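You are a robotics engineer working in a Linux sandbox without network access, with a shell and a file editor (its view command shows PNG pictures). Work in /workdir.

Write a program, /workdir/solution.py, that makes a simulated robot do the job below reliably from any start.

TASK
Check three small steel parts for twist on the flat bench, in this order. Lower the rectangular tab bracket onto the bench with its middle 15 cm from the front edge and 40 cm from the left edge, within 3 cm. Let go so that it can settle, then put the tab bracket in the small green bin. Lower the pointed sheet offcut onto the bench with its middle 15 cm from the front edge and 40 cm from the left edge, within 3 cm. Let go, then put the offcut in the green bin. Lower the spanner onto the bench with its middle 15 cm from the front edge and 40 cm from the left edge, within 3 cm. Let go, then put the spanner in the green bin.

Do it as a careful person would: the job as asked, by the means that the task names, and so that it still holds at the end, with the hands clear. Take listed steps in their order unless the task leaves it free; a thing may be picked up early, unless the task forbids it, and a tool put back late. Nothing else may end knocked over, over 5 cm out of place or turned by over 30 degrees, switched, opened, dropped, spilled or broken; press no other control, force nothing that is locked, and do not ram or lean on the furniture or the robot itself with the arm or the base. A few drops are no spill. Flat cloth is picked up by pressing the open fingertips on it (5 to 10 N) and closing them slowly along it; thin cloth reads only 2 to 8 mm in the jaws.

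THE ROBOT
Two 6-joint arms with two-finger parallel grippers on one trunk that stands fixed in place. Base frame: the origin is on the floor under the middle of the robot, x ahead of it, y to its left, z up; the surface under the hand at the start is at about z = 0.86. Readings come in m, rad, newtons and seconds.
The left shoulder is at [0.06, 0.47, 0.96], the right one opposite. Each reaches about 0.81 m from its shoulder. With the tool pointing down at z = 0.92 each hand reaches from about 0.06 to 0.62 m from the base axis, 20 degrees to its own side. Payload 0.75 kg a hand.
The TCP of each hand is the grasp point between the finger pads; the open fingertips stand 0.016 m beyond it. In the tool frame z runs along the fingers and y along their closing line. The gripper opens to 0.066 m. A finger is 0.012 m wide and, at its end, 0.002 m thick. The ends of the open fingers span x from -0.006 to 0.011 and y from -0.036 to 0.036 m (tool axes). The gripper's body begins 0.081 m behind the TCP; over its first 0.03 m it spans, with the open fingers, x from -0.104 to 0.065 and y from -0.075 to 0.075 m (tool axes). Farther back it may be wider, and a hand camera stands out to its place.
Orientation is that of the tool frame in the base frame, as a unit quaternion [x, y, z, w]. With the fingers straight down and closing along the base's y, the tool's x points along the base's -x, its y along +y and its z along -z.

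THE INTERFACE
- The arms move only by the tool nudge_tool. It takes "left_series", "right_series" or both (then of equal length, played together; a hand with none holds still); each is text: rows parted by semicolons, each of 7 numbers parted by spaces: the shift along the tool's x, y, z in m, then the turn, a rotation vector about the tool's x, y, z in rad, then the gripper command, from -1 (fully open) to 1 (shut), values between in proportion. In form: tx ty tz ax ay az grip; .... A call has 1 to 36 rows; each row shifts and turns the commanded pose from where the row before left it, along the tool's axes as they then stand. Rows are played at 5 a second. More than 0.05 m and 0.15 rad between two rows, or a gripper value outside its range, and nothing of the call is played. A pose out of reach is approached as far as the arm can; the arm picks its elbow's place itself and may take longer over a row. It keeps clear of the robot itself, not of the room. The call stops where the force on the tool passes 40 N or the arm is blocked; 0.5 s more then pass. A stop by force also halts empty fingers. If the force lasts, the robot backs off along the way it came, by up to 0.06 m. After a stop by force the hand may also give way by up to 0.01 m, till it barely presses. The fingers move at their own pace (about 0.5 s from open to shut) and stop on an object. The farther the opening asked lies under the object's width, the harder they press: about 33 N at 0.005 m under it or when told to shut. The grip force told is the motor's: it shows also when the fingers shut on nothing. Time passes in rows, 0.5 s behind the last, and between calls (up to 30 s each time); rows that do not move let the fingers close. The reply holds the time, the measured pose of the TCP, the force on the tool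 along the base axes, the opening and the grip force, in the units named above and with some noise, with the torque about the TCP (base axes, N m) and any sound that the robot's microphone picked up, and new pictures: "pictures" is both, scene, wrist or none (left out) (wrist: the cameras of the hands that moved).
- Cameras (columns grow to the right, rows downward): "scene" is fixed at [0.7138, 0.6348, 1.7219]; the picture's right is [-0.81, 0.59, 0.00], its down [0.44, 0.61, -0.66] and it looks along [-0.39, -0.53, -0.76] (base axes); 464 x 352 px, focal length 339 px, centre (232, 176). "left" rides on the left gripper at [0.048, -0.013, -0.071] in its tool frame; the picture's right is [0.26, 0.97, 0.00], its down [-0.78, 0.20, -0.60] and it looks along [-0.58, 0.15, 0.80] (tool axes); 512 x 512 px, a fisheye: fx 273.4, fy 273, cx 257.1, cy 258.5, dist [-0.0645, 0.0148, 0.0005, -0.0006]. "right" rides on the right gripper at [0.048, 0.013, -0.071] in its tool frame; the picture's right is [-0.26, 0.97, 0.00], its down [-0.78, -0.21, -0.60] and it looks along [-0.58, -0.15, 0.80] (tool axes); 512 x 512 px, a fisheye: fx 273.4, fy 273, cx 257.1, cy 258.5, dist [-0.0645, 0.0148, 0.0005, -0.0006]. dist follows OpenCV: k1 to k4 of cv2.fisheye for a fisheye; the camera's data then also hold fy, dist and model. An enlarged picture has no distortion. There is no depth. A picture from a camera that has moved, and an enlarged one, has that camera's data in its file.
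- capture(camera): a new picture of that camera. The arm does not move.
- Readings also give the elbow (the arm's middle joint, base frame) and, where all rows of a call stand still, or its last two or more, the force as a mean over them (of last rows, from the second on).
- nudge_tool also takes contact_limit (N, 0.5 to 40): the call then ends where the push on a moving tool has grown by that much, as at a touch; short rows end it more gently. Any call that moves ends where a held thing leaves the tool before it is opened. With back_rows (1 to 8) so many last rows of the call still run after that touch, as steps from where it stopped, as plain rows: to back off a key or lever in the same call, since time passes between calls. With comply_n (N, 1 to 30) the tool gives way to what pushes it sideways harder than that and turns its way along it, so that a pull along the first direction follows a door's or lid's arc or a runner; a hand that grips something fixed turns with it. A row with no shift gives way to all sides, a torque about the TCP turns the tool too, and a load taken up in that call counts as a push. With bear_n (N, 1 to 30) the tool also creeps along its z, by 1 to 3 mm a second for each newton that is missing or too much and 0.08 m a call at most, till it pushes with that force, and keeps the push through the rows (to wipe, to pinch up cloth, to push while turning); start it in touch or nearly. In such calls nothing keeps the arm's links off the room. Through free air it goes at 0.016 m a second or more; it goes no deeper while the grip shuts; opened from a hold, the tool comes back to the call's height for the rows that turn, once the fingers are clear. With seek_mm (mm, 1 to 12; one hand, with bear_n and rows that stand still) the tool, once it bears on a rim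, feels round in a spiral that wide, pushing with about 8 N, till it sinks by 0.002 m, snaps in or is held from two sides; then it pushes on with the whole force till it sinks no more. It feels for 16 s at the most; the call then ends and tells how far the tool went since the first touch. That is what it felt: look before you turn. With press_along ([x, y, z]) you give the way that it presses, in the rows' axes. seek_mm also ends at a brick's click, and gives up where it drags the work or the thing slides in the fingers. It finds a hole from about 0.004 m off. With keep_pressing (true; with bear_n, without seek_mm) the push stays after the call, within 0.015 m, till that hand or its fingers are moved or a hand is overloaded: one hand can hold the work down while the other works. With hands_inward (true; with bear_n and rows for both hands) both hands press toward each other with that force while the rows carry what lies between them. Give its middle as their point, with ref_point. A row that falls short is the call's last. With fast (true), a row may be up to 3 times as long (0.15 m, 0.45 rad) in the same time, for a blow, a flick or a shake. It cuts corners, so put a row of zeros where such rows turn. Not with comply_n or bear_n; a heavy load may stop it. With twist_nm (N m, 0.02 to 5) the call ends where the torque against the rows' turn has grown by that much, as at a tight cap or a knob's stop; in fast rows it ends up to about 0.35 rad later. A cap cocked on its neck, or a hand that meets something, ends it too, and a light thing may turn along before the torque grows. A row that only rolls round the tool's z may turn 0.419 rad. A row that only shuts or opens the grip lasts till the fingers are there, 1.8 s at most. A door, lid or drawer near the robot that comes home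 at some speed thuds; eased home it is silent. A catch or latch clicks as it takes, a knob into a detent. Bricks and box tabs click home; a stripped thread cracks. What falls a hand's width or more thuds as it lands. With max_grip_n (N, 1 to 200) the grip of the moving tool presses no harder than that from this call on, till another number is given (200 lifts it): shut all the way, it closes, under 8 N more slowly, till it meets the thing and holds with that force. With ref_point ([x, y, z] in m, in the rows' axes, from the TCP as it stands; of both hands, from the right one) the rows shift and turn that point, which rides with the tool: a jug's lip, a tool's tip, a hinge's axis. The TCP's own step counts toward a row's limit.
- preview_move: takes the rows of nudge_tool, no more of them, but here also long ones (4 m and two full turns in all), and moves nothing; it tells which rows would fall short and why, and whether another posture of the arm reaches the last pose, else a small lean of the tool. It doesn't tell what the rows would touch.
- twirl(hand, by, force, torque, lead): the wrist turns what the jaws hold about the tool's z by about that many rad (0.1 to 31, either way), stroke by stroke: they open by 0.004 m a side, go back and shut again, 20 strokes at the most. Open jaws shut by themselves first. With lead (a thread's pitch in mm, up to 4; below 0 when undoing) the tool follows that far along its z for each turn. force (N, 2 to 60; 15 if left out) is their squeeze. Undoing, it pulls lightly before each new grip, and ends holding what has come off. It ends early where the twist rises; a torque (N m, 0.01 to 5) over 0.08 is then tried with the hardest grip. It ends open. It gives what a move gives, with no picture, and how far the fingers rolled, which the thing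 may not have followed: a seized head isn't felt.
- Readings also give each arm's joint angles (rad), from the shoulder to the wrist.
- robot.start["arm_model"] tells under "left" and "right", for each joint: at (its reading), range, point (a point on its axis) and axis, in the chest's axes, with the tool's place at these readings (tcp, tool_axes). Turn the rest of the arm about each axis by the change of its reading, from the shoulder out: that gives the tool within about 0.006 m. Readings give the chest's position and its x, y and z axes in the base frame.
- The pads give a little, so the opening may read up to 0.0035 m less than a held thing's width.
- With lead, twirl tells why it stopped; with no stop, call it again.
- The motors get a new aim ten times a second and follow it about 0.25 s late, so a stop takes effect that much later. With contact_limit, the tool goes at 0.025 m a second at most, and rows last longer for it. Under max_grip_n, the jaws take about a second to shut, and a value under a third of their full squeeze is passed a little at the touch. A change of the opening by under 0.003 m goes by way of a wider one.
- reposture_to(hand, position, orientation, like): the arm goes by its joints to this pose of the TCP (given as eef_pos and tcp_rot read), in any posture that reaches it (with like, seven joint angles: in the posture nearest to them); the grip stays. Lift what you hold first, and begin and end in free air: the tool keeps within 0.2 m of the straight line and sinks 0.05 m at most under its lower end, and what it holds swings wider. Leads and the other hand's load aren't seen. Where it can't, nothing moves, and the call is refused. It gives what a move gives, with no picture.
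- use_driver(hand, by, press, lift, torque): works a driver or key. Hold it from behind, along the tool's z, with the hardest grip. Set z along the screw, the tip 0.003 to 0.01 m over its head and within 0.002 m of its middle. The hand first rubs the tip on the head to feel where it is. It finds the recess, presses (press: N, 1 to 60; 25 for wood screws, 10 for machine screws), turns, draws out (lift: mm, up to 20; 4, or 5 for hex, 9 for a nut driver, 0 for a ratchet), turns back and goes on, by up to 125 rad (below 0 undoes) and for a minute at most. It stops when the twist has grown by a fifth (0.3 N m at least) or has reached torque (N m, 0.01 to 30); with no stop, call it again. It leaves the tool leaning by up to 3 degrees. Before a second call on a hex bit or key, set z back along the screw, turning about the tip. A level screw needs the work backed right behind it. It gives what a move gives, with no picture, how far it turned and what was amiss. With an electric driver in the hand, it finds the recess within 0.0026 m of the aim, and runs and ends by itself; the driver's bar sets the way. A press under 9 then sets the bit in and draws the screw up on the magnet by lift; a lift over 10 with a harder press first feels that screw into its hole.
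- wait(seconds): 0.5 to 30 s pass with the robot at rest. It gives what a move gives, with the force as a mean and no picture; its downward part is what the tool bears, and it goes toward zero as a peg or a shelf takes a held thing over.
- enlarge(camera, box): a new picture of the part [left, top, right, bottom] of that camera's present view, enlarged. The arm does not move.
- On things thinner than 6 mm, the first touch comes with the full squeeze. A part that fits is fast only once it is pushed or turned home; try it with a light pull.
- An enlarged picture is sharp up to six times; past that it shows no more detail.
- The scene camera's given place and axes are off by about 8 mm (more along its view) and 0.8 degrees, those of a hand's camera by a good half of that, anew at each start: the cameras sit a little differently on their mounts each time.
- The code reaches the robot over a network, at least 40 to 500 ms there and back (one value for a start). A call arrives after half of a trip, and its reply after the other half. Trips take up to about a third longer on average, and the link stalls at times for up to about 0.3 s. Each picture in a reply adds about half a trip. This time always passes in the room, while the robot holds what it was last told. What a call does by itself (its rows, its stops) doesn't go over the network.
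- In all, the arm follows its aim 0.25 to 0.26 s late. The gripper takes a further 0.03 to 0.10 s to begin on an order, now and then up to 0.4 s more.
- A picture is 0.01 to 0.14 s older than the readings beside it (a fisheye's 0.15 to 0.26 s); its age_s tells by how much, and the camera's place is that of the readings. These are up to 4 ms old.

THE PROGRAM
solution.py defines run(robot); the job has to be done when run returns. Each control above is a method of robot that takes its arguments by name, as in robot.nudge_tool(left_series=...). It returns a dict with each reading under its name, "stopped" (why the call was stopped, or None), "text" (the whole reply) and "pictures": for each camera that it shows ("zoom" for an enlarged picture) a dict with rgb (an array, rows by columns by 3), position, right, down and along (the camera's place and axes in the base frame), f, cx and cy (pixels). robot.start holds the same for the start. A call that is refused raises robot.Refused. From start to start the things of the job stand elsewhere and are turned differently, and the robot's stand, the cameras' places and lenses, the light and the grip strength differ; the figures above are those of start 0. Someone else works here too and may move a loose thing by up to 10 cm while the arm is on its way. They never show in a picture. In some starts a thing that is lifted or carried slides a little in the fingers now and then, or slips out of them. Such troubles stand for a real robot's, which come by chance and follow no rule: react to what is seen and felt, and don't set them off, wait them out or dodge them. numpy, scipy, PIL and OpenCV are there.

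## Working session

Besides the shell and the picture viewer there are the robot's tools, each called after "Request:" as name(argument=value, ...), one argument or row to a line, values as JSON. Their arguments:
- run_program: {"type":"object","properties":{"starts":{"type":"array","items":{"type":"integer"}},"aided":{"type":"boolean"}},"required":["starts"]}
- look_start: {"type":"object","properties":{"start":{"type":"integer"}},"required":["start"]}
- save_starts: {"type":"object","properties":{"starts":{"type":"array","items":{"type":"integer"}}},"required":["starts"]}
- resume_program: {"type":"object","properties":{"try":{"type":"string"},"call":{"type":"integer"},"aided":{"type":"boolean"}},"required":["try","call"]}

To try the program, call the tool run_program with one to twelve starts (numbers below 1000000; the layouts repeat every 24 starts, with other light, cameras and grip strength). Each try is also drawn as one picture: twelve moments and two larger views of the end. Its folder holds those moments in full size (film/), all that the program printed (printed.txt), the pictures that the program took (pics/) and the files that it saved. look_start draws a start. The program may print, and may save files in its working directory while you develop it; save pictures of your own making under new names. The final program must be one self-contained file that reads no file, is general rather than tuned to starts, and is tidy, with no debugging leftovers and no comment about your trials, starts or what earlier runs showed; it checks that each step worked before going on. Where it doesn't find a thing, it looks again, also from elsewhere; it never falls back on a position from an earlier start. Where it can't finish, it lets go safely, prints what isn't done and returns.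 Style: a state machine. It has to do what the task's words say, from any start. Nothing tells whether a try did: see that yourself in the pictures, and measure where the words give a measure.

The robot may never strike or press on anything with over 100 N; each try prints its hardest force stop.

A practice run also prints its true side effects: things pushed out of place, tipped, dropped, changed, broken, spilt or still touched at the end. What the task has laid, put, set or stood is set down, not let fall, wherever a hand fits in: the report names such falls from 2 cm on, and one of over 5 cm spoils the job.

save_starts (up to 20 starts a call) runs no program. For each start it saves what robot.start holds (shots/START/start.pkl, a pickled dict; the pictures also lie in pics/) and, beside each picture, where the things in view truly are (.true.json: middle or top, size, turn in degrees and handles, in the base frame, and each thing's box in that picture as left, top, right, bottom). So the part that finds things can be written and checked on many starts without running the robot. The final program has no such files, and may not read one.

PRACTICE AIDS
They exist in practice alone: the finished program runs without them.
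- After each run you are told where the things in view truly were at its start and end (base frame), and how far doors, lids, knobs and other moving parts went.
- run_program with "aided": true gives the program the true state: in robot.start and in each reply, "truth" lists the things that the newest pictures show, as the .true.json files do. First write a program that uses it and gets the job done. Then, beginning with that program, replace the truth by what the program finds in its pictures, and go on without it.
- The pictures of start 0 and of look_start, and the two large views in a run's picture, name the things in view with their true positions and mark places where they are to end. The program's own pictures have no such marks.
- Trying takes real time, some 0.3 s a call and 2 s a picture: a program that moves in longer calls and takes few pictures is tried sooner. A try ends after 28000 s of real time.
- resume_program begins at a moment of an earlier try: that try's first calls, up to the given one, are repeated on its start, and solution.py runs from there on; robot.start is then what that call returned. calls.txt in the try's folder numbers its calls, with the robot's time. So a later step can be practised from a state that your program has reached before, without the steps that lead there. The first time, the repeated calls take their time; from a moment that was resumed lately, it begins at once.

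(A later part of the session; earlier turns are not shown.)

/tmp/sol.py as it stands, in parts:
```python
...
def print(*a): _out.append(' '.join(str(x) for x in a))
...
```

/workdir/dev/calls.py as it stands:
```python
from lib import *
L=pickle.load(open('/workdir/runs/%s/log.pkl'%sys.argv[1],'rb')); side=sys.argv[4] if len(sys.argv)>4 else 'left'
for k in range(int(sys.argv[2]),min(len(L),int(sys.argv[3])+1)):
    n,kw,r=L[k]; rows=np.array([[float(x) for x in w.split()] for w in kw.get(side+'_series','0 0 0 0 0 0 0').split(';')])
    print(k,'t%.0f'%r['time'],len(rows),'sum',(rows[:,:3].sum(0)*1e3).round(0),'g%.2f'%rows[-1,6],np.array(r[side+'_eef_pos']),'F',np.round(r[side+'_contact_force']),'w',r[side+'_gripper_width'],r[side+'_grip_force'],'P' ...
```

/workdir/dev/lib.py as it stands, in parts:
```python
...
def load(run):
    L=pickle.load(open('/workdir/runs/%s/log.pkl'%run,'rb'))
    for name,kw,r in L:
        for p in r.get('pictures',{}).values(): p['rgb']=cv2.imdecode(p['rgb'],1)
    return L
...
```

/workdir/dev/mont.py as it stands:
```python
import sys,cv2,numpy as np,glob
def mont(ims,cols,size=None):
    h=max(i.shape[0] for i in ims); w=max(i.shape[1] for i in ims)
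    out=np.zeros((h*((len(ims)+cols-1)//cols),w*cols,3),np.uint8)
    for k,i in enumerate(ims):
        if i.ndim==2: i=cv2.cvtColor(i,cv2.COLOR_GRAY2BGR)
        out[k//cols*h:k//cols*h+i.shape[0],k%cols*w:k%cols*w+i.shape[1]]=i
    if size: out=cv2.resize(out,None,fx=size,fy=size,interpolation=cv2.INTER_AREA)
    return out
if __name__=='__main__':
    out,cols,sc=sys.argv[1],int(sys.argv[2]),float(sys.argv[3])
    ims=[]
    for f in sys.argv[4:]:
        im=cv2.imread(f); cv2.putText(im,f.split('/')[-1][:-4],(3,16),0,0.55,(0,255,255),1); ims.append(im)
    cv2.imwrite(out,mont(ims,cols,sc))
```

```bash
cd /workdir/dev && python calls.py 028_start2 77 82 | cut -c1-170; python calls.py 028_start10 131 137 | cut -c1-170; python - <<'EOF'
from lib import *
L=pickle.load(open('/workdir/runs/028_start10/log.pkl','rb'))
print(L[136][2]['text'][:900]); print(L[136][1]); print(L[135][2]['time'],L[136][2]['time'])
# closing calls in all debug runs: pose shift and force after closing
rows=[]
for d in sorted(glob.glob('../runs/02[34678]_*')):
    L=pickle.load(open(d+'/log.pkl','rb'))
    for k,(n,kw,r) in enumerate(L):
        for side in ('left','right'):
            if kw.get('max_grip_n') and kw.get(side+'_series','').endswith('1.000000') and not kw[side+'_series'].endswith('-1.000000'):
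                p=L[k-1][2]; rows.append((bool(r['stopped']),r['time']-p['time'],p[side+'_contact_force'][2],r[side+'_gripper_width'],p[side+'_gripper_width']))
R=np.array(rows); print(len(R),R[:,0].sum(),'dur',np.percentile(R[:,1],[5,50,95]),'Fz',np.percentile(R[:,2],[5,50,95])); print(R[R[:,0]>0])
EOF
```

```text
77 t164 5 sum [0. 0. 0.] g0.27 [0.3633 0.1921 0.8795] F [ 2. -1.  9.] w 0.0242 0.0  
78 t165 5 sum [0. 0. 0.] g0.27 [0.3634 0.1921 0.8794] F [ 2. -1.  8.] w 0.0244 0.1  
79 t167 5 sum [0. 0. 0.] g0.27 [0.3634 0.1921 0.8794] F [ 2. -3. 10.] w 0.0244 0.1  
80 t168 3 sum [0. 0. 0.] g0.27 [0.3634 0.1921 0.8794] F [ 2. -2.  9.] w 0.0244 0.0 P 
81 t169 3 sum [0. 0. 0.] g1.00 [0.3636 0.1912 0.8805] F [-2.  2. -1.] w 0.0013 33.2  stopped in row 1 (left hand): the force on the tool passed its limit a
82 t171 3 sum [0. 0. 0.] g0.27 [0.3636 0.1915 0.8806] F [-3.  1. -1.] w 0.0242 0.0  
131 t294 5 sum [0. 0. 0.] g-0.09 [0.2993 0.494  0.8791] F [1. 1. 7.] w 0.036 0.1  
132 t296 5 sum [0. 0. 0.] g-0.09 [0.2994 0.4941 0.8766] F [-0.  1. 12.] w 0.0357 0.1  
133 t298 5 sum [0. 0. 0.] g-0.09 [0.2995 0.4942 0.8765] F [-2. -0. 13.] w 0.0357 0.0  
134 t300 5 sum [0. 0. 0.] g-0.09 [0.2995 0.4942 0.8765] F [-1. -1. 14.] w 0.0357 0.1  
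135 t302 3 sum [0. 0. 0.] g-0.09 [0.2996 0.4942 0.8765] F [-1. -0. 14.] w 0.0353 0.1 P 
136 t303 3 sum [0. 0. 0.] g1.00 [0.3006 0.4941 0.8764] F [1. 1. 0.] w 0.0208 0.1  stopped in row 1 (left hand): the force on the tool passed its limit a
137 t304 3 sum [0. 0. 0.] g-0.09 [0.3006 0.4942 0.8765] F [-3. -2. -2.] w 0.036 0.0  
time: 303.0
left_eef_pos: [0.3006, 0.4941, 0.8764]
left_tcp_rot: [0.722, 0.691, 0.003, -0.01]
left_contact_force: [1.3, 1.3, 0.1]
left_mean force: [-2.07, -0.63, 15.23]
left_torque: [-0.11, 0.03, 0.04]
left_gripper_width: 0.0208
left_grip_force: 0.1
left_joint angles: [-0.084, -0.161, 0.0, 2.414, -0.026, 0.895, -1.682]
left_elbow: [0.0712, 0.471, 1.2661]
right_eef_pos: [0.3001, -0.4694, 1.1585]
right_tcp_rot: [0.002, 1.0, 0.004, -0.003]
right_contact_force: [-0.2, 0.2, 0.4]
right_mean force: [-0.4, 0.1, -0.68]
right_torque: [0.0, 0.03, 0.01]
right_gripper_width: 0.066
right_grip_force: 0.1
right_joint angles: [-0.003, -0.337, 0.0, 1.585, 0.007, 1.901, 0.002]
right_elbow: [0.0171, -0.47, 1.2631]
left joints allow a turn about the tool's z of: [1.222, -4.712]
chest position: [0.0002, -0.0001, 0.9599]
chest axes: [[1.0, 0.0, 0.0], [0.0, 1.0, 0.0], [0.0, 0.0, 1.0]]
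stops so far: 1, the harde
{'left_series': '0.000000 0.000000 0.000000 0.000000 0.000000 0.000000 1.000000; 0.000000 0.000000 0.000000 0.000000 0.000000 0.000000 1.000000; 0.000000 0.000000 0.000000 0.000000 0.000000 0.000000 1.000000', 'pictures': 'none', 'max_grip_n': 60.0}
301.6 303.0
443 4.0 dur [1.5 1.6 2. ] Fz [ 5.91  8.7  10.99]
[[ 1.      1.3    10.2     0.0128  0.0358]
 [ 1.      1.4    14.4     0.0208  0.0353]
 [ 1.      1.4    10.5     0.018   0.0363]
 [ 1.      1.      8.9     0.0013  0.0244]]
```

```bash
cd /workdir; ls; wc -l src/*.py; cat src/e_plan.py
```

```text
dev
pics
runs
shots
solution.py
src
start0
view
  163 src/a_geometry.py
  203 src/b_view.py
  299 src/c_find.py
  127 src/d_hand.py
  147 src/e_plan.py
  531 src/f_job.py
 1470 total

# ---------------------------------------------------------------- planning

ROLL_LIMIT = 2.7
LEANS = np.radians([0, 7, -7, 13, -13, 18, -18, 22, -22, 26, -26])
RELEASE_GAP = 0.007
DEEP_GRIP = 0.007      # how far the fingertips reach under a part that is propped up
BODY = np.vstack([edge[:, :3] for corners, z in (
    (rectangle(0.023, 0.075), -0.072), (rectangle(0.034, 0.075), -0.094),
    (np.add(rectangle(0.011, 0.026), (0.054, 0)), -0.067), (np.add(rectangle(0.024, 0.026), (-0.084, 0)), -0.09))
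    for edge in lines(corners, z, 0.014)] + [[(x, y, -0.072) for x, y in rectangle(0.023, 0.075)]])


def gripper_points(opening):
    """Points on the outside of the fingers and of the gripper's body, in the tool frame."""
    fingers = [np.linspace(a, b, 6, endpoint=False) for side in (1, -1)
               for corners in [finger_corners(opening, side)] for a, b in zip(corners, corners[1:])]
    return np.vstack([np.reshape(fingers, (-1, 3)), BODY])


def gaps_beside(block, points):
    """Each point's level distance to the block; below 0 it is over or in it."""
    (x0, x1, y0, y1, _), x, y = block, points[..., 0], points[..., 1]
    return np.maximum(np.maximum(x0 - x, x - x1), np.maximum(y0 - y, y - y1))


def gaps_to(things, points):
    """Each point's distance to the nearest of the things; below 0 it is inside one."""
    gaps = np.full(points.shape[:-1], 1.0)
    for thing in things:
        local = carry(inverse(thing.frame), points)
        for block in thing.shape.blocks:
            gaps = np.minimum(gaps, np.maximum(gaps_beside(block, local), local[..., 2] - block[4]))
    return gaps


def crowding(gap, wanted):
    return (np.maximum(wanted - gap, 0) / wanted) ** 2


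@dataclass
class Hold:
    grip: Grip
    tool: np.ndarray      # the tool's pose in the part's frame
    opening: float        # of the fingers, on the way to the part
    cost: float


@dataclass
class Plan:
    hand: Hand
    hold: Hold
    goal: np.ndarray      # the part's pose once it is set down
    cost: float
    purpose: str = ""     # "check", "bin", "aside" or "back"


def holds_of(shape, spare_grips=(), deeper=0.0):
    for grip, half_turn, lean in itertools.product([*shape.grips, *spare_grips], (0, math.pi), LEANS):
        rotation = turn((grip.closing - math.pi / 2 + half_turn) * UP) @ DOWNWARD @ turn((0, lean, 0))
        depth = (grip.point[2] - grip.landing + deeper - 0.0065 * abs(math.sin(lean))) / math.cos(lean)
        tool = pose(rotation, grip.point) @ pose(position=(-0.0015, 0, depth - TIP))
        yield Hold(grip, tool, grip.width + 0.02, grip.cost + 2 * lean ** 2)


def strain(hand, tools, free_lean):
    """The cost of these tool poses to the arm; endless if the wrist can't roll so far or the tool must lean on."""
    roll, extra = np.abs(hand.chain.roll(tools)), hand.chain.within_reach(tools)[1]
    return np.where((roll > ROLL_LIMIT) | (extra > free_lean), np.inf, 0.3 * (roll / ROLL_LIMIT) ** 4 + 20 * extra ** 2)


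def ways_to_pick(hand, part, others, corner):
    """The holds in which the hand can take the part where it lies, with what each costs."""
    ways, shape = [], part.shape
    hemmed_in = gaps_to(others, carry(part.frame, shape.footprint)).min() < 0.04
    for hold in holds_of(shape, shape.spare_grips if hemmed_in else (), DEEP_GRIP * part.propped):
        tool = part.frame @ hold.tool
        effort, options = hold.cost + strain(hand, tool[None], 0.02)[0], []
        for gap, narrowness in ((0.022, 0.0), (0.015, 0.08), (0.010, 0.2), (0.006, 0.5)) if effort < np.inf else ():
            points = carry(tool, np.vstack([gripper_points(hold.grip.width + gap), gripper_points(hold.grip.width)]))
            cost = effort + narrowness + crowding(gaps_to(others, points).min(), 0.006)
            if not hold.grip.landing:
                cost += min(0.3 * crowding(carry(inverse(corner), points[points[:, 2] < BENCH_Z + 0.012])[:, 0].min(
                    initial=1), 0.004), 1.0)
            options.append(Hold(hold.grip, hold.tool, hold.grip.width + gap, cost))
        ways += sorted(options, key=lambda option: option.cost)[:1]
    return ways


def best_plan(hand, shape, holds, goals, goal_costs, bin_seen, others):
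    """The cheapest pairing of a hold with a goal pose, or None."""
    best = None
    for hold in sorted(holds, key=lambda one: one.cost):
        tools = goals @ hold.tool
        costs = hold.cost + goal_costs + strain(hand, tools, 0.17)
        keep = np.flatnonzero(costs < (best.cost if best else np.inf))
        if not len(keep):
            continue
        gripper, part = gripper_points(hold.grip.width + RELEASE_GAP), carry(inverse(hold.tool), shape.outline)
        tools, costs = tools[keep], costs[keep]
        down = hand.chain.within_reach(tools)[0]
        dip = goals[keep, 2, 3] - carry(down, part)[..., 2].min(1)
        down[:, 2, 3] += dip
        costs += 60 * dip + np.minimum(crowding(gaps_to(others, carry(down, gripper)).min(1), 0.006), 0.8)
        wall_gap = gaps_to([bin_seen], carry(down, gripper)).min(1)
        for height in (0.02, 0.04):
            above = hand.chain.within_reach(raised(down, height))[0]
            wall_gap = np.minimum(wall_gap, gaps_to([bin_seen], carry(above, gripper)).min(1))
        costs += 2 * crowding(wall_gap, 0.009)
        if best is None or costs.min() < best.cost:
            best = Plan(hand, hold, goals[keep[costs.argmin()]], costs.min())
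    return best


def stacking(lower, upper, frames):
    """The cost of laying one shape on or right beside another, at these frames in the other's; tall spots cost most."""
    points = carry(frames, upper.footprint)
    return sum(np.clip((0.008 - gaps_beside(block, points).min(1)) / 0.008, 0, 1) * 55 * block[4]
               for block in lower.blocks)


def bench_goals(shape, frames, costs, things):
    """Goal poses on the bench at these places, in all directions, and what they cost."""
    turns = np.array([flat_pose(0, 0, yaw, 0) for yaw in np.radians(np.arange(0, 360, 15))])
    goals = (np.array(frames)[:, None] @ turns).reshape(-1, 4, 4)
    gaps = gaps_to(things, carry(goals, shape.footprint)).min(1)
    return goals, np.repeat(costs, len(turns)) + 1.5 * crowding(gaps, 0.025) + 10 * (gaps < 0.003)


def bin_goals(shape, bin_frame, earlier, later):
    """Goal poses on the bin's floor, and what they cost beside the things that go in earlier and later."""
    long, goals, costs = shape.long, [], []
    for yaw in np.radians(np.arange(0, 360, 1 if long else 15)):
        points = carry(flat_pose(0, 0, yaw), shape.outline)[:, :2]
        middle, room = (points.max(0) + points.min(0)) / 2, BIN_INSIDE - np.ptp(points, axis=0) / 2
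        for shift in [(0, 0)] if long else itertools.product(np.linspace(-0.8, 0.8, 7), np.linspace(-0.75, 0.75, 5)):
            gap = (room * (1 - np.abs(shift))).min()
            if gap > 0.002:
                goals.append(bin_frame @ flat_pose(*(room * shift - middle), yaw, BIN_FLOOR))
                costs.append(-400 * gap if long else 2 * crowding(gap, 0.012))
    goals, piling = np.array(goals), np.zeros(len(goals))
    for thing in earlier:
        piling += stacking(thing.shape, shape, inverse(thing.frame) @ goals)
    for thing in later:
        piling += stacking(shape, thing.shape, np.linalg.inv(goals) @ thing.frame)
    return goals, np.subtract(costs, min(costs)) + piling - piling.min()
```

```bash
cd /workdir; cat src/f_job.py
```

```text
# ---------------------------------------------------------------- the job

# Where each hand looks at the bench from: x, y, z, spin and lean in degrees.
SURVEYS = {
    "left": ((0.38, 0.50, 1.06, 0, 0), (0.40, 0.42, 1.02, 50, 0), (0.40, 0.32, 1.06, 0, 0), (0.42, 0.34, 1.00, -55, 0),
             (0.40, 0.26, 1.02, -110, 0), (0.40, 0.14, 1.02, -60, 10), (0.38, 0.04, 1.04, -35, 25)),
    "right": ((0.35, -0.30, 1.06, 0, 0), (0.38, -0.25, 1.03, 55, 0), (0.38, -0.15, 1.03, 110, 0),
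              (0.37, -0.06, 1.04, 60, 15), (0.36, 0.00, 1.04, 10, 25), (0.36, 0.06, 1.02, 60, 30))}
SURVEY_SHIFTS = ((0, 0, 0), (-0.025, -0.05, -0.025), (0.02, 0.05, -0.025), (0.025, 0.0, 0.025))
AREAS = {"left": ((0.2, -0.25), (0.66, 0.66)), "right": ((0.2, -0.45), (0.66, 0.25))}
PARKING = {"left": (0.30, 0.47, 1.12), "right": (0.30, -0.47, 1.12)}
HOVER = 0.085          # the fingertips' height on their way, clear of the bin
NEARBY = 0.125         # how far around its last place a thing is looked for
LAST_BIT = 0.011       # the height from which the hand feels its way down
EMPTY = 0.0006         # fingers that read less than this hold nothing
SETTLING = 1.5         # seconds
GOOD_PLAN = 1.8        # the cost up to which a plan is taken without looking for another way
MOST_PICKS, MOST_STATES = 12, 400


def moved(before, after):
    """How far the outline has moved between two sightings."""
    outline = before.shape.outline
    return np.linalg.norm(carry(before.frame, outline) - carry(after.frame, outline), axis=1).max()


def cheapest(plans, extra=lambda plan: 0):
    return min(filter(None, plans), key=lambda plan: plan.cost + extra(plan), default=None)


class Job:
    """The state machine. Each state does one step, checks it and returns the next state."""

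    def __init__(self, robot):
        self.robot = robot
        self.hands = {side: Hand(robot, side) for side in ("left", "right")}
        self.hand = self.hands["left"]
        self.shifts = {side: itertools.cycle(SURVEY_SHIFTS) for side in self.hands}
        self.corner = self.bin = self.plan = None
        self.on_bench = {}            # name: sighting
        self.in_bin = {}              # name: sighting in the bin's frame
        self.checked = []
        self.fallen = set()           # the parts that have slipped out and have not been set down since
        self.waiting = list(PARTS)
        self.due = self.name = None   # the part whose turn it is, and the one that is being handled
        self.picks, self.relays, self.failures = 0, 0, []
        self.held = None              # the part's pose in the tool frame, while it is in the fingers

    def run(self):
        state = self.start
        for _ in range(MOST_STATES):
            try:
                state = state()
            except (Stopped, self.robot.Refused) as trouble:
                print(f"a move was cut short: {trouble}")
                state = self.recover
            if state is None:
                break
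        self.finish()

    # ---- what is known

    @property
    def part(self):
        return self.on_bench[self.name]

    @property
    def spot(self):
        return self.corner @ flat_pose(SPOT_FROM_FRONT, -SPOT_FROM_LEFT, 0, 0)

    def others(self):
        binned = [replace(one, frame=self.bin.frame @ one.frame) for one in self.in_bin.values()]
        return binned + [one for name, one in self.on_bench.items() if name != self.name]

    def note(self, name, sighting):
        if name == "bin":
            yaw = yaw_of(sighting.frame)
            if self.bin and abs(wrap(yaw - yaw_of(self.bin.frame))) > math.pi / 2:
                yaw += math.pi
            self.bin = replace(sighting, frame=flat_pose(*sighting.place, yaw))
        else:
            self.on_bench[name] = sighting

    def see(self, name, views, low, high, rests=()):
        low = np.clip(low, (self.corner[0, 3] - 0.01, -1), np.subtract(high, 0.01))
        sighting = search(views, SHAPES[name], low, high, self.bin.frame if self.bin else None, rests)
        if sighting:
            self.note(name, sighting)
        return sighting

    def see_near(self, name, views, place, distance=NEARBY):
        return self.see(name, views, place - distance, place + distance)

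    # ---- looking

    def look(self):
        """A view past whatever the hand holds."""
        view = self.hand.look()
        if self.held is not None:
            view.leave_out(carry(view.tool @ self.held, self.part.shape.outline))
        return view

    def rise(self, picture=False):
        self.hand.lift(raised(self.hand.tool, BENCH_Z + HOVER - self.hand.tips[2]), picture)

    def park(self):
        self.rise()
        self.hand.move(self.hand.chain.outward_pose(PARKING[self.hand.side], 0, 0))

    def use(self, hand):
        if hand is not self.hand:
            self.park()
            self.hand = hand

    def survey(self):
        """Looks over the hand's side of the bench, each time from other places, and calibrates the hand if need be."""
        hand, views = self.hand, []
        self.rise()
        for shift in itertools.islice(self.shifts[hand.side], 3):
            for *position, spin, lean in SURVEYS[hand.side]:
                hand.move(hand.chain.outward_pose(np.add(position, shift), *np.radians((spin, lean))), picture=True)
                views.append(hand.look())
            hand.calibrated = hand.calibrated or calibrate(hand, views) > 150
            if hand.calibrated:
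                break
        return views

    def views_around(self, place):
        """Views from above this place, from one side after the other."""
        hand = self.hand
        out = np.r_[place, 0] - hand.chain.shoulder * (1, 1, 0)
        position = hand.chain.shoulder * (1, 1, 0) + unit(out) * np.clip(np.linalg.norm(out), 0.25, 0.58)
        self.rise()
        for roll, height in ((0, 0.16), (1.2, 0.13), (-1.2, 0.13)):
            spin = math.atan2(out[1], out[0]) + roll
            hand.move(hand.chain.outward_pose(position + (BENCH_Z + height) * UP, spin, 0), picture=True)
            yield self.look()

    def look_around(self, name, place, distance=0.16):
        views = []
        for view in self.views_around(place):
            views.append(view)
            sighting = self.see_near(name, views, place, distance)
            if sighting:
                return sighting
        return None

    def look_on_bin(self, place, distance=0.1):
        """Looks for a long part that was last known near the bin, and so may be propped up on it."""
        shape = SHAPES[self.name]
        if not shape.long or np.linalg.norm(place - self.bin.place) > BIN.radius + shape.radius:
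            return None
        views = list(self.views_around(place))
        self.see_near("bin", views, self.bin.place)
        return self.see(self.name, views, place - distance, place + distance, propped_rests(shape))

    def see_bin_again(self):
        """Refines the bin's place from the sides that the fingers leave in view, or else looks for it."""
        view = self.look()
        sighting = fit(view, BIN, self.bin.frame, ROUGHLY_ON_BENCH)
        if sighting.quality > BIN.needs - 0.2 * sighting.seen and green_as_bin(view, sighting.frame):
            self.note("bin", sighting)
            return sighting
        return self.see_near("bin", [view], self.bin.place) or self.look_around("bin", self.bin.place)

    def look_everywhere(self, name):
        for hand in 2 * sorted(self.hands.values(), key=lambda one: one is not self.hand):
            self.use(hand)
            sighting = self.see(name, self.survey(), *AREAS[hand.side])
            if sighting:
                return sighting
        return None

    # ---- planning

    def holds_for(self, hand):
        """The ways in which this hand can take the part; those like one that has failed cost more."""
        holds = ways_to_pick(hand, self.part, self.others() + [self.bin], self.corner)
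        for hold, plan in itertools.product(holds, self.failures):
            if plan.hand is hand and plan.hold.grip is hold.grip:
                hold.cost += 0.4 * (np.linalg.norm(difference(hold.tool, plan.hold.tool)[:3]) < 0.15)
        return holds

    def room_to_keep(self):
        """Where the parts that are still waiting would best lie in the bin."""
        kept = []
        for shape in (SHAPES[name] for name in reversed(self.waiting)):
            goals, costs = bin_goals(shape, self.bin.frame, self.others(), kept)
            for hand in self.hands.values():
                plan = best_plan(hand, shape, list(holds_of(shape)), goals, costs, self.bin, [])
                if plan and plan.cost < GOOD_PLAN:
                    kept.append(Sighting(shape, plan.goal, 1, 1))
                    break
        return kept

    def spot_goals(self, things):
        shifts = [(0, 0)] + [(0.012 * math.cos(a), 0.012 * math.sin(a)) for a in np.arange(8) * math.pi / 4]
        goals, costs = bench_goals(SHAPES[self.due], [self.spot @ flat_pose(*shift, 0, 0) for shift in shifts],
                                   40 * np.linalg.norm(shifts, axis=1), things)
        turns = wrap(np.arctan2(goals[:, 1, 0], goals[:, 0, 0]) - yaw_of(self.on_bench[self.due].frame))
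        return goals, costs + 0.05 * np.abs(turns)

    def in_the_way(self):
        """The waiting part, if there is one, that leaves the due one no room on the check spot."""
        return next((name for name in self.waiting if name in self.on_bench and self.due not in self.checked
                     and self.spot_goals([self.on_bench[name]])[1].min() > 1), None)

    def plan_to(self, hand, holds, purpose, goals, costs):
        plan = best_plan(hand, self.part.shape, holds, goals, costs, self.bin, self.others())
        return plan and replace(plan, purpose=purpose)

    def plan_aside(self, hand, holds, follow_ups=()):
        """A free place near the bench's front where the part can be taken up again, for one of these plans if given."""
        shape, things = self.part.shape, self.others() + [self.bin]
        front = carry(self.corner, (0, -self.corner[1, 3], 0))[0]
        places = [flat_pose(front + x, y, 0) for x in np.arange(0.03, 0.14, 0.02) for y in np.arange(-0.14, 0.3, 0.02)]
        goals, costs = bench_goals(shape, places, np.zeros(len(places)), things)
        costs += 0.3 * crowding(carry(inverse(self.corner), carry(goals, shape.outline))[..., 0].min(1), 0.02)
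        costs += 0.3 * crowding(goals[:, 0, 3] - front, 0.07)
        costs += 3 * crowding(np.linalg.norm(carry(goals, shape.footprint) - self.spot[:3, 3], axis=2).min(1), 0.06)
        costs += np.min([plan.cost + strain(plan.hand, raised(goals, 0.02) @ plan.hold.tool, 0.02) for plan
                         in follow_ups or [Plan(hand, hold, None, hold.cost) for hold in holds_of(shape)]], 0)
        return self.plan_to(hand, holds, "aside", goals, costs)

    def make_plan(self, hand, holds):
        """Takes the part to where it is due, or else to where another hand or hold can take over."""
        shape = self.part.shape
        if self.name != self.due:
            return self.plan_aside(hand, holds)
        if self.name in self.checked:
            errand = "bin", *bin_goals(shape, self.bin.frame, self.others(), self.room_to_keep())
        else:
            errand = "check", *self.spot_goals(self.others() + [self.bin])
        plan = self.plan_to(hand, holds, *errand)
        if plan and plan.cost < GOOD_PLAN:
            return plan
        follow_ups = [self.plan_to(taker, [hold], *errand) for taker in self.hands.values() for hold in holds_of(shape)]
        relay = self.plan_aside(hand, holds, list(filter(None, follow_ups))) if any(follow_ups) else None
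        return cheapest((plan, relay and replace(relay, cost=relay.cost + 0.2 + self.relays)))

    # ---- holding

    def still_there(self):
        """Refines the part's place from close by, unless the fingers hide it; returns False if it has moved."""
        view, before = self.hand.look(), self.part
        sighting = (fit_propped if before.propped else fit)(view, before.shape, before.frame)
        if sighting.quality > 0.8 * before.shape.needs:
            self.note(self.name, sighting)
        elif not self.see_near(self.name, [view], before.place):
            return sighting.seen < 0.75
        return moved(before, self.part) < 0.007

    def come_down(self):
        """Feels down to the bench, or no farther than the hold asks if the part is propped up."""
        if not self.part.propped:
            return self.hand.touch(BENCH_Z - 0.01)
        lowest = carry(self.part.frame @ self.plan.hold.tool, (0, 0, TIP))[2] + 0.002
        return self.hand.tips[2] < lowest or self.hand.touch(lowest) or self.hand.tips[2] < lowest

    def still_held(self):
        """Measures how the part sits in the fingers; returns False if it is no longer there."""
        view, shape = self.hand.look(), self.part.shape
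        sighting = fit(view, shape, view.tool @ self.held, IN_FINGERS, view.tool @ pose(position=(0, 0, TIP)))
        if sighting.quality > 0.8 * shape.needs and sighting.seen > 0.6:
            self.held = inverse(view.tool) @ sighting.frame
        return self.hand.width > EMPTY

    def hanging(self, tool, height):
        """The tool's pose, moved up or down until the held part and the fingertips clear the bench by this height."""
        points = np.vstack([carry(self.held, self.part.shape.outline), (0, 0, TIP)])
        for _ in range(3):
            leaning = self.hand.chain.within_reach(tool[None])[0][0]
            tool = raised(tool, BENCH_Z + height - carry(leaning, points)[:, 2].min())
        return tool

    def over_goal(self, height):
        """The tool's pose with the held part at this height over its goal."""
        goal, tool = self.plan.goal, self.plan.goal @ self.plan.hold.tool
        part = tool @ self.held
        tool = goal @ inverse(flat_pose(*part[:2, 3], yaw_of(part))) @ tool
        return self.hanging(tool, goal[2, 3] - BENCH_Z + height)

    def carrying_height(self):
        way = np.linspace(self.hand.tips[:2], self.plan.goal[:2, 3], 10)
        return HOVER if np.linalg.norm(way - self.bin.place, axis=1).min() < 0.21 else 0.04

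    def let_go(self, frame):
        """Opens the fingers a little and lifts them off the part, which is taken to lie at frame."""
        self.held = None
        self.note(self.name, replace(self.part, frame=frame))
        self.hand.set_fingers(self.plan.hold.grip.width + (RELEASE_GAP if self.plan.purpose == "bin" else 0.012))
        self.rise(picture=True)

    def empty_hand(self):
        """Sets whatever is held down right where it is."""
        if self.held is not None:
            self.hand.touch(BENCH_Z - 0.01)
            self.let_go(self.hand.tool @ self.held)

    # ---- the states

    def start(self):
        views = []
        for _ in range(2):
            views += self.survey()
            self.corner = find_corner(views)
            if self.corner is not None:
                break
        if self.corner is None or not self.hand.calibrated:
            print("the bench could not be made out")
            return None
        if not (self.see("bin", views, *AREAS["left"]) or self.look_everywhere("bin")):
            print("the green bin was not found")
            return None
        for name in PARTS:
            self.see(name, views, *AREAS["left"])
        return self.next_part

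    def next_part(self):
        if not self.waiting:
            return None
        self.due = self.name = self.waiting.pop(0)
        self.picks, self.relays, self.failures = 0, 0, []
        return self.choose if self.name in self.on_bench else self.find

    def find(self):
        last = self.on_bench.pop(self.name, None)
        nearby = last and (self.look_on_bin(last.place) or self.look_around(self.name, last.place))
        if nearby or self.look_everywhere(self.name) or self.look_on_bin(self.bin.place, 0.18):
            return self.judge
        print(f"the {self.name} was not found")
        return self.next_part if self.name == self.due else self.choose

    def find_bin(self):
        if self.look_around("bin", self.bin.place) or self.look_everywhere("bin"):
            return self.find
        print("the green bin was not found again")
        return None

    def judge(self):
        """Decides what is left to do with the part where it was just seen."""
        if self.name not in self.checked or not lies_in(self.bin.frame, self.part):
            return self.choose
        sighting = self.on_bench.pop(self.name)
        self.in_bin[self.name] = replace(sighting, frame=inverse(self.bin.frame) @ sighting.frame)
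        print(f"the {self.name} is in the bin")
        return self.next_part

    def choose(self):
        self.picks += 1
        self.name = self.in_the_way() or self.due
        plans = [self.make_plan(hand, holds) for hand in self.hands.values()
                 for holds in [self.holds_for(hand)] if holds]
        self.plan = cheapest(plans, lambda plan: 0.3 * (plan.hand is not self.hand))
        if self.plan is None or self.picks > MOST_PICKS:
            return self.give_up
        if self.plan.hand is not self.hand:
            self.use(self.plan.hand)
            views = [] if self.hand.calibrated else self.survey()
            if self.part.propped:
                return self.find
            if views and self.see_near("bin", views, self.bin.place):
                self.see_near(self.name, views, self.part.place)
                return self.choose
        return self.approach

    def approach(self):
        hand, hold, expected = self.hand, self.plan.hold, self.part
        self.rise()
        hand.opening = hold.opening
        hand.move(raised(expected.frame @ hold.tool, HOVER), picture=True)
        if expected.propped:
            return self.grasp if self.still_there() else self.try_again
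        if not self.see_near(self.name, [hand.look()], expected.place):
            if not self.look_around(self.name, expected.place):
                del self.on_bench[self.name]
                return self.find
            if moved(expected, self.part) > 0.012:
                return self.judge
            hand.move(raised(self.part.frame @ hold.tool, HOVER))
        return self.judge if moved(expected, self.part) > 0.012 else self.grasp

    def grasp(self):
        hand, hold = self.hand, self.plan.hold
        hand.move(raised(self.part.frame @ hold.tool, 0.035), step=0.015, picture=True)
        if not self.still_there():
            return self.try_again
        hand.lower(raised(self.part.frame @ hold.tool, LAST_BIT))
        if not (self.still_there() and self.come_down() and self.still_there()):
            return self.try_again
        off = carry(inverse(hand.tool) @ self.part.frame, hold.grip.point) - carry(inverse(hold.tool), hold.grip.point)
        if np.any(np.abs(off) > (0.004, (hold.opening - hold.grip.width) / 2, 0.009)):
            return self.try_again
        hand.set_fingers(0)
        if not max(hold.grip.width - 0.005, EMPTY) < hand.width < hold.grip.width + 0.006:
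            hand.set_fingers(hold.opening)
            return self.try_again
        self.held = pose(position=off * (1, 0, 1) * self.part.propped) @ inverse(hold.tool)
        return self.lift

    def try_again(self):
        self.failures.append(self.plan)
        self.rise()
        return self.find if self.part.propped else self.choose

    def lift(self):
        self.hand.lift(self.hanging(self.hand.tool, self.carrying_height()), picture=True)
        return self.carry_over if self.still_held() else self.lost

    def carry_over(self):
        self.hand.move(self.hanging(self.over_goal(0), self.carrying_height()), step=0.02, picture=True)
        if not self.still_held():
            return self.lost
        return self.aim_at_bin if self.plan.purpose == "bin" else self.aim_at_bench

    def aim_at_bench(self):
        """Makes sure that nothing has been moved to where the part is to lie."""
        view, goal = self.look(), self.plan.goal
        for name in self.waiting:
            if name != self.name:
                self.see_near(name, [view], goal[:2, 3], 0.1)
        if self.plan.purpose != "back" and gaps_to(self.others(), carry(goal, self.part.shape.footprint)).min() < 0.002:
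            return self.plan_anew
        return self.set_down

    def aim_at_bin(self):
        hand, before = self.hand, self.bin
        if not self.see_bin_again():
            return self.put_back
        if moved(before, self.bin) > 0.012:
            return self.plan_anew
        self.plan.goal = self.bin.frame @ inverse(before.frame) @ self.plan.goal
        entry = self.over_goal(BIN_TOP - BIN_FLOOR + 0.008)
        hand.lower(entry)
        for _ in range(3):
            miss = hand.tips - carry(entry, (0, 0, TIP))
            if np.linalg.norm(miss[:2]) < 0.0018:
                break
            hand.move(raised(entry, miss[2] - 0.0015))
        return self.set_down

    def plan_anew(self):
        self.picks += 1
        plan = self.make_plan(self.hand, [self.plan.hold])
        if plan is None or self.picks > MOST_PICKS or (plan.purpose == "check" and self.in_the_way()):
            return self.put_back
        self.plan = plan
        return self.lift

    def put_back(self):
        """Takes the part to a free place, or else to where it lay, to begin anew."""
        plan = self.plan_aside(self.hand, [self.plan.hold])
        free = plan and (plan.cost < GOOD_PLAN or self.part.propped)
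        self.plan = replace(self.plan, goal=plan.goal if free else self.part.frame, purpose="back")
        return self.lift

    def set_down(self):
        hand, plan = self.hand, self.plan
        hand.lower(self.over_goal(LAST_BIT), longest=0.012)
        touched = hand.touch(BENCH_Z - 0.01)
        if not self.still_held():
            return self.lost
        underside = carry(hand.tool @ self.held, self.part.shape.footprint)[:, 2] - BENCH_Z
        if plan.purpose != "back" and (not touched or underside.min() > 0.025 or underside.max() > 0.045):
            self.failures.append(plan)
            return self.put_back
        self.let_go(plan.goal)
        self.fallen.discard(self.name)
        return {"bin": self.verify_in_bin, "back": self.find_bin}.get(plan.purpose, self.verify_on_bench)

    def verify_on_bench(self):
        place = self.plan.goal[:2, 3]
        if not (self.see_near(self.name, [self.look()], place, 0.04) or self.look_around(self.name, place)):
            return self.find
        self.relays += self.plan.purpose == "aside" and self.name == self.due
        off = np.linalg.norm(self.part.place - self.spot[:2, 3])
        if self.plan.purpose == "check" and off < 0.75 * SPOT_TOLERANCE:
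            self.robot.wait(seconds=SETTLING)
            self.checked.append(self.name)
            print(f"the {self.name} has settled {1000 * off:.0f} mm from the check spot")
        return self.judge

    def verify_in_bin(self):
        """A part that was let go in the bin counts as there unless it shows elsewhere or the bin has moved."""
        before, place, view = self.bin, self.plan.goal[:2, 3], self.look()
        if not self.see_bin_again() or moved(before, self.bin) > 0.02:
            return self.find_bin
        if not self.see_near(self.name, [view], place, 0.04):
            self.look_around(self.name, place)
        return self.judge

    def lost(self):
        print(f"the {self.name} slipped out of the fingers")
        self.fallen.add(self.name)
        self.let_go(flat_pose(*(self.hand.tool @ self.held)[:2, 3], 0))
        return self.find

    def recover(self):
        """Sorts things out after a move was cut short."""
        self.picks += 1
        if self.picks > MOST_PICKS:
            return self.give_up if self.name else None
        if self.held is not None:
            return self.lift if self.still_held() else self.lost
        if self.hand.opening == 0:
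            self.hand.set_fingers(self.plan.hold.opening)
        return self.find if self.name else self.start

    def give_up(self):
        print(f"the {self.name} could not be taken where it is due")
        self.empty_hand()
        return self.next_part

    def finish(self):
        for step in (self.empty_hand, self.park):
            try:
                step()
            except (Stopped, self.robot.Refused) as trouble:
                print(f"a move was cut short: {trouble}")
        for name in PARTS:
            if name not in self.checked:
                print(f"not done: the {name} was not laid on the check spot")
            if name not in self.in_bin:
                print(f"not done: the {name} is not in the bin")
            elif name in self.fallen:
                print(f"not done: the {name} fell into the bin instead of being set down")


def run(robot):
    Job(robot).run()
```

```bash
cd /workdir; cat src/a_geometry.py src/d_hand.py
```

```text
"""Lowers three steel parts onto the bench's check spot, one after the other, and puts each in the green bin.

The wrist cameras do all the finding. An arm first looks at the bench from several sides and
works out from the bench's stains where its joints and its camera truly are. Things are then
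found by their edges, and grasps and placings are planned with a model of the gripper.
Lengths are in metres and angles in radians; a pose is a 4 x 4 matrix in the base frame.
"""
import functools
import itertools
import math
from dataclasses import dataclass, replace

import cv2
import numpy as np
from scipy.optimize import least_squares
from scipy.spatial.transform import Rotation

BENCH_Z = 0.86
SPOT_FROM_FRONT, SPOT_FROM_LEFT, SPOT_TOLERANCE = 0.15, 0.40, 0.03
TIP = 0.016            # the fingertips' lead on the TCP
FULL_OPENING = 0.066
STRETCH = 0.58         # from shoulder to wrist, with the elbow still a little bent
UP = np.array([0.0, 0.0, 1.0])
DOWNWARD = np.diag([-1.0, 1.0, -1.0])


# ---------------------------------------------------------------- geometry

def unit(v):
    return v / (np.linalg.norm(v, axis=-1, keepdims=True) + 1e-12)


def wrap(angle):
    return (angle + math.pi) % math.tau - math.pi


def turn(vector):
    return cv2.Rodrigues(np.array(vector, float))[0]


def turn_vector(matrix):
    return Rotation.from_matrix(matrix[:3, :3]).as_rotvec()


def orthonormal(columns):
    u, _, v = np.linalg.svd(np.array(columns, float).T)
    return u @ v


def pose(rotation=None, position=(0, 0, 0)):
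    out = np.eye(4)
    out[:3, 3] = position
    if rotation is not None:
        out[:3, :3] = rotation
    return out


def flat_pose(x, y, yaw, z=BENCH_Z):
    return pose(turn(yaw * UP), (x, y, z))


def yaw_of(frame):
    return math.atan2(frame[1, 0], frame[0, 0])


def inverse(frame):
    return pose(frame[:3, :3].T, -frame[:3, 3] @ frame[:3, :3])


def carry(frame, points):
    """The points as a frame places them; a stack of frames gives a stack of point sets."""
    if frame.ndim == 2:
        return np.asarray(points) @ frame[:3, :3].T + frame[:3, 3]
    return points @ np.swapaxes(frame[:, :3, :3], 1, 2) + frame[:, None, :3, 3]


def raised(frame, by):
    return pose(position=by * UP) @ frame


def nudged(frame, change):
    """The frame turned about its own origin by change[:3] and shifted by change[3:], in base axes."""
    return pose(turn(change[:3]) @ frame[:3, :3], frame[:3, 3] + change[3:])


def difference(frame, origin):
    """The change that nudges origin to frame."""
    return np.r_[turn_vector(frame[:3, :3] @ origin[:3, :3].T), frame[:3, 3] - origin[:3, 3]]


def skew(v):
    return np.cross(np.eye(3), v[..., None, :])


class Chain:
    """The joints of one arm."""

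    def __init__(self, start, side):
        model = start["arm_model"][side]
        chest = pose(orthonormal(start["chest axes"]), start["chest position"])
        ranges = np.array(model["range"])
        self.moving = ranges[:, 1] > ranges[:, 0]
        self.rest = np.array(model["at"])[self.moving]
        self.axes = unit(np.array(model["axis"])[self.moving]) @ chest[:3, :3].T
        self.points = carry(chest, np.array(model["point"])[self.moving])
        self.tool = chest @ pose(orthonormal(model["tool_axes"]), model["tcp"])
        self.shoulder = self.points[1]
        self.wrist_length = np.linalg.norm(self.tool[:3, 3] - self.points[4])

    def forward(self, angles):
        """The tool's pose at these angles, and its Jacobian."""
        link, axes, points = np.eye(4), [], []
        for axis, point, angle in zip(self.axes, self.points, angles - self.rest):
            axes.append(link[:3, :3] @ axis)
            points.append(carry(link, point))
            rotation = turn(axis * angle)
            link = link @ pose(rotation, point - rotation @ point)
        tool = link @ self.tool
        return tool, np.c_[axes, np.cross(axes, tool[:3, 3] - points)].T

    def solve(self, target, angles):
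        """The angles near the given ones that put the tool at target."""
        for _ in range(40):
            tool, jacobian = self.forward(angles)
            step = np.linalg.solve(jacobian.T @ jacobian + 1e-5 * np.eye(6), jacobian.T @ difference(target, tool))
            angles = angles + np.clip(step, -0.3, 0.3)
            if np.abs(step).max() < 1e-5:
                break
        return angles

    def bearing(self, tools):
        wrist = tools[..., :3, 3] - self.wrist_length * tools[..., :3, 2] - self.shoulder
        return np.arctan2(wrist[..., 1], wrist[..., 0])

    def roll(self, tools):
        """About how far the last joint is turned; 0 has the camera on the shoulder's side."""
        return wrap(np.arctan2(-tools[..., 1, 0], -tools[..., 0, 0]) - self.bearing(tools))

    def split(self, tool):
        """The tool's lean (a rotation vector) and its spin, counted on the wrist's way round."""
        across = np.cross(-UP, tool[:3, 2])
        lean = unit(across) * math.atan2(np.linalg.norm(across), -tool[2, 2])
        bearing = self.bearing(tool)
        return lean, bearing + wrap(yaw_of(turn(-lean) @ tool[:3, :3] @ DOWNWARD) - bearing)

    def within_reach(self, tools):
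        """Leans each tool about its fingertips by as much as the arm's length asks; returns these angles too."""
        tips, length = tools[:, :3, 3] + TIP * tools[:, :3, 2], self.wrist_length + TIP
        out = tips - self.shoulder
        distance = np.linalg.norm(out, axis=1)
        allowed = np.arccos(np.clip((distance ** 2 + length ** 2 - STRETCH ** 2) / (2 * length * distance), -1, 0.9))
        extra = np.maximum(np.arccos(np.clip((unit(out) * tools[:, :3, 2]).sum(1), -1, 1)) - allowed, 0)
        leaning = Rotation.from_rotvec(unit(np.cross(tools[:, :3, 2], out)) * extra[:, None]).as_matrix()
        tools = tools.copy()
        tools[:, :3, :3] = leaning @ tools[:, :3, :3]
        tools[:, :3, 3] = tips - TIP * tools[:, :3, 2]
        return tools, extra

    def outward_pose(self, position, spin, lean):
        """A pose with the fingers down, leaning away from the shoulder."""
        axis = unit(np.cross(np.subtract(position, self.shoulder), UP))
        return pose(turn(lean * axis) @ turn(spin * UP) @ DOWNWARD, position)


# ---------------------------------------------------------------- the hand

# How far a joint's command must turn back before friction lets the joint follow.
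DEAD_BAND = np.array([0.003, 0.028, 0.008, 0.002, 0.003, 0.003])
BAND_BELOW = np.array([0.0015, 0.024, 0.004, 0.001, 0.0015, 0.0015])
TOUCH, SQUEEZE = 3.0, 60.0    # newtons; a limit on the squeeze makes the fingers shut gently


class Stopped(Exception):
    """The robot ended a move early."""


class Hand:
    """One arm with its gripper and camera. Poses given and returned are true ones, not readings."""

    def __init__(self, robot, side):
        self.robot, self.side, self.reply = robot, side, robot.start
        self.chain = Chain(robot.start, side)
        self.errors, self.calibrated = np.zeros(12), False
        self.opening = FULL_OPENING
        self.slack = BAND_BELOW.copy()
        self.aim = self.angles

    def readings(self, reply):
        rotation = Rotation.from_quat(reply[self.side + "_tcp_rot"]).as_matrix()
        angles = np.array(reply[self.side + "_joint angles"])[self.chain.moving]
        return angles, pose(rotation, reply[self.side + "_eef_pos"])

    def true_pose(self, angles, read, errors):
        return self.chain.forward(angles + errors[:6])[0] @ inverse(self.chain.forward(angles)[0]) @ read

    @property
    def angles(self):
        return self.readings(self.reply)[0]

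    @property
    def tool(self):
        return self.true_pose(*self.readings(self.reply), self.errors)

    @property
    def tips(self):
        return carry(self.tool, (0, 0, TIP))

    @property
    def width(self):
        return self.reply[self.side + "_gripper_width"]

    def between(self, start, end, step):
        """Poses along the straight line to end, with the wrist kept off its stops."""
        start, end = (np.r_[np.hstack(self.chain.split(p)), p[:3, 3]] for p in (start, end))
        way = end - start
        count = math.ceil(max(np.linalg.norm(way[4:]) / step, np.linalg.norm(way[:4]) / (3.3 * step), 1))
        return [pose(turn(s[:3]) @ turn(s[3] * UP) @ DOWNWARD, s[4:]) for s in np.linspace(start, end, count + 1)[1:]]

    def play(self, aims, picture=False, **options):
        """Commands these joint angles, one row each."""
        grip = np.clip(1 - 2 * self.opening / FULL_OPENING, -1, 1)
        aims = aims + aims[-1:] * (2 if picture else 0)
        poses = [self.chain.forward(aim)[0] for aim in [self.aim] + aims]
        rows = []
        for row in (inverse(a) @ b for a, b in zip(poses, poses[1:])):
            parts = math.ceil(max(np.linalg.norm(row[:3, 3]) / 0.048, np.linalg.norm(turn_vector(row)) / 0.145, 1))
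            rows += [" ".join(f"{v:.6f}" for v in (*row[:3, 3] / parts, *turn_vector(row) / parts, grip))] * parts
        for first in range(0, len(rows), 36):
            shown = "wrist" if picture and first + 36 >= len(rows) else "none"
            self.reply = self.robot.nudge_tool(**{self.side + "_series": "; ".join(rows[first:first + 36])},
                                               pictures=shown, **options)
            if self.reply["stopped"]:
                self.aim, self.slack = self.angles, BAND_BELOW.copy()
                raise Stopped(self.reply["stopped"])
        self.aim = aims[-1]

    def move(self, target, step=0.03, picture=False):
        """Goes from where the tool truly is to target, leading each joint by its dead band."""
        start = angles = self.chain.solve(self.tool, self.angles + self.errors[:6])
        lead, aims, before = np.zeros(6), [], self.angles
        for waypoint in self.chain.within_reach(np.array(self.between(self.tool, target, step)))[0]:
            following = self.chain.solve(waypoint, angles)
            change, angles = following - angles, following
            lead = np.where(change > 0.001, DEAD_BAND - self.slack, np.where(change < -0.001, -self.slack, lead))
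            aims.append(self.aim + angles - start + lead)
        taken_up = aims[-1] - self.aim
        self.play(aims, picture)
        self.slack = np.clip(self.slack + taken_up - (self.angles - before), 0, DEAD_BAND)

    def lower(self, target, longest=0.02):
        """Steers down to the height of target in ever shorter steps, unless it is borne up on the way."""
        held_up = []
        for _ in range(20):
            height = self.tips[2] - carry(target, (0, 0, TIP))[2]
            if height < 0.002 or (len(held_up) > 1 and sum(held_up) > 0.009):
                break
            step = min(height, 0.005 if held_up else max(0.005, min(longest, 0.5 * height)))
            before = self.tips[2]
            self.move(raised(target, height - step), step=0.008)
            progress = before - self.tips[2]
            held_up = held_up + [step - progress] if progress < 0.35 * step else []

    def lift(self, target, picture=False):
        """Goes up to target, and again if the soft joints leave it short."""
        for _ in range(3):
            if self.tips[2] > carry(target, (0, 0, TIP))[2] - 0.005:
                break
            self.move(target, step=0.012, picture=picture)

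    def touch(self, lowest):
        """Sinks straight down with a light push; returns True if it is borne up before the tips get to lowest."""
        resting = 0
        for _ in range(20):
            height, angles = self.tips[2], self.angles
            self.play([self.aim] * 5, bear_n=TOUCH, press_along=[float(-v) for v in self.tool[2, :3]])
            self.aim = self.aim + self.angles - angles
            resting = resting + 1 if height - self.tips[2] < 0.0005 else 0
            if resting == 2 or self.tips[2] < lowest:
                break
        return resting == 2

    def set_fingers(self, opening):
        self.opening = min(opening, FULL_OPENING)
        self.play([self.aim] * 3, max_grip_n=SQUEEZE)

    def look(self):
        if self.side not in (self.reply.get("pictures") or ()):
            self.play([self.aim], picture=True)
        return View(self, self.reply)
```

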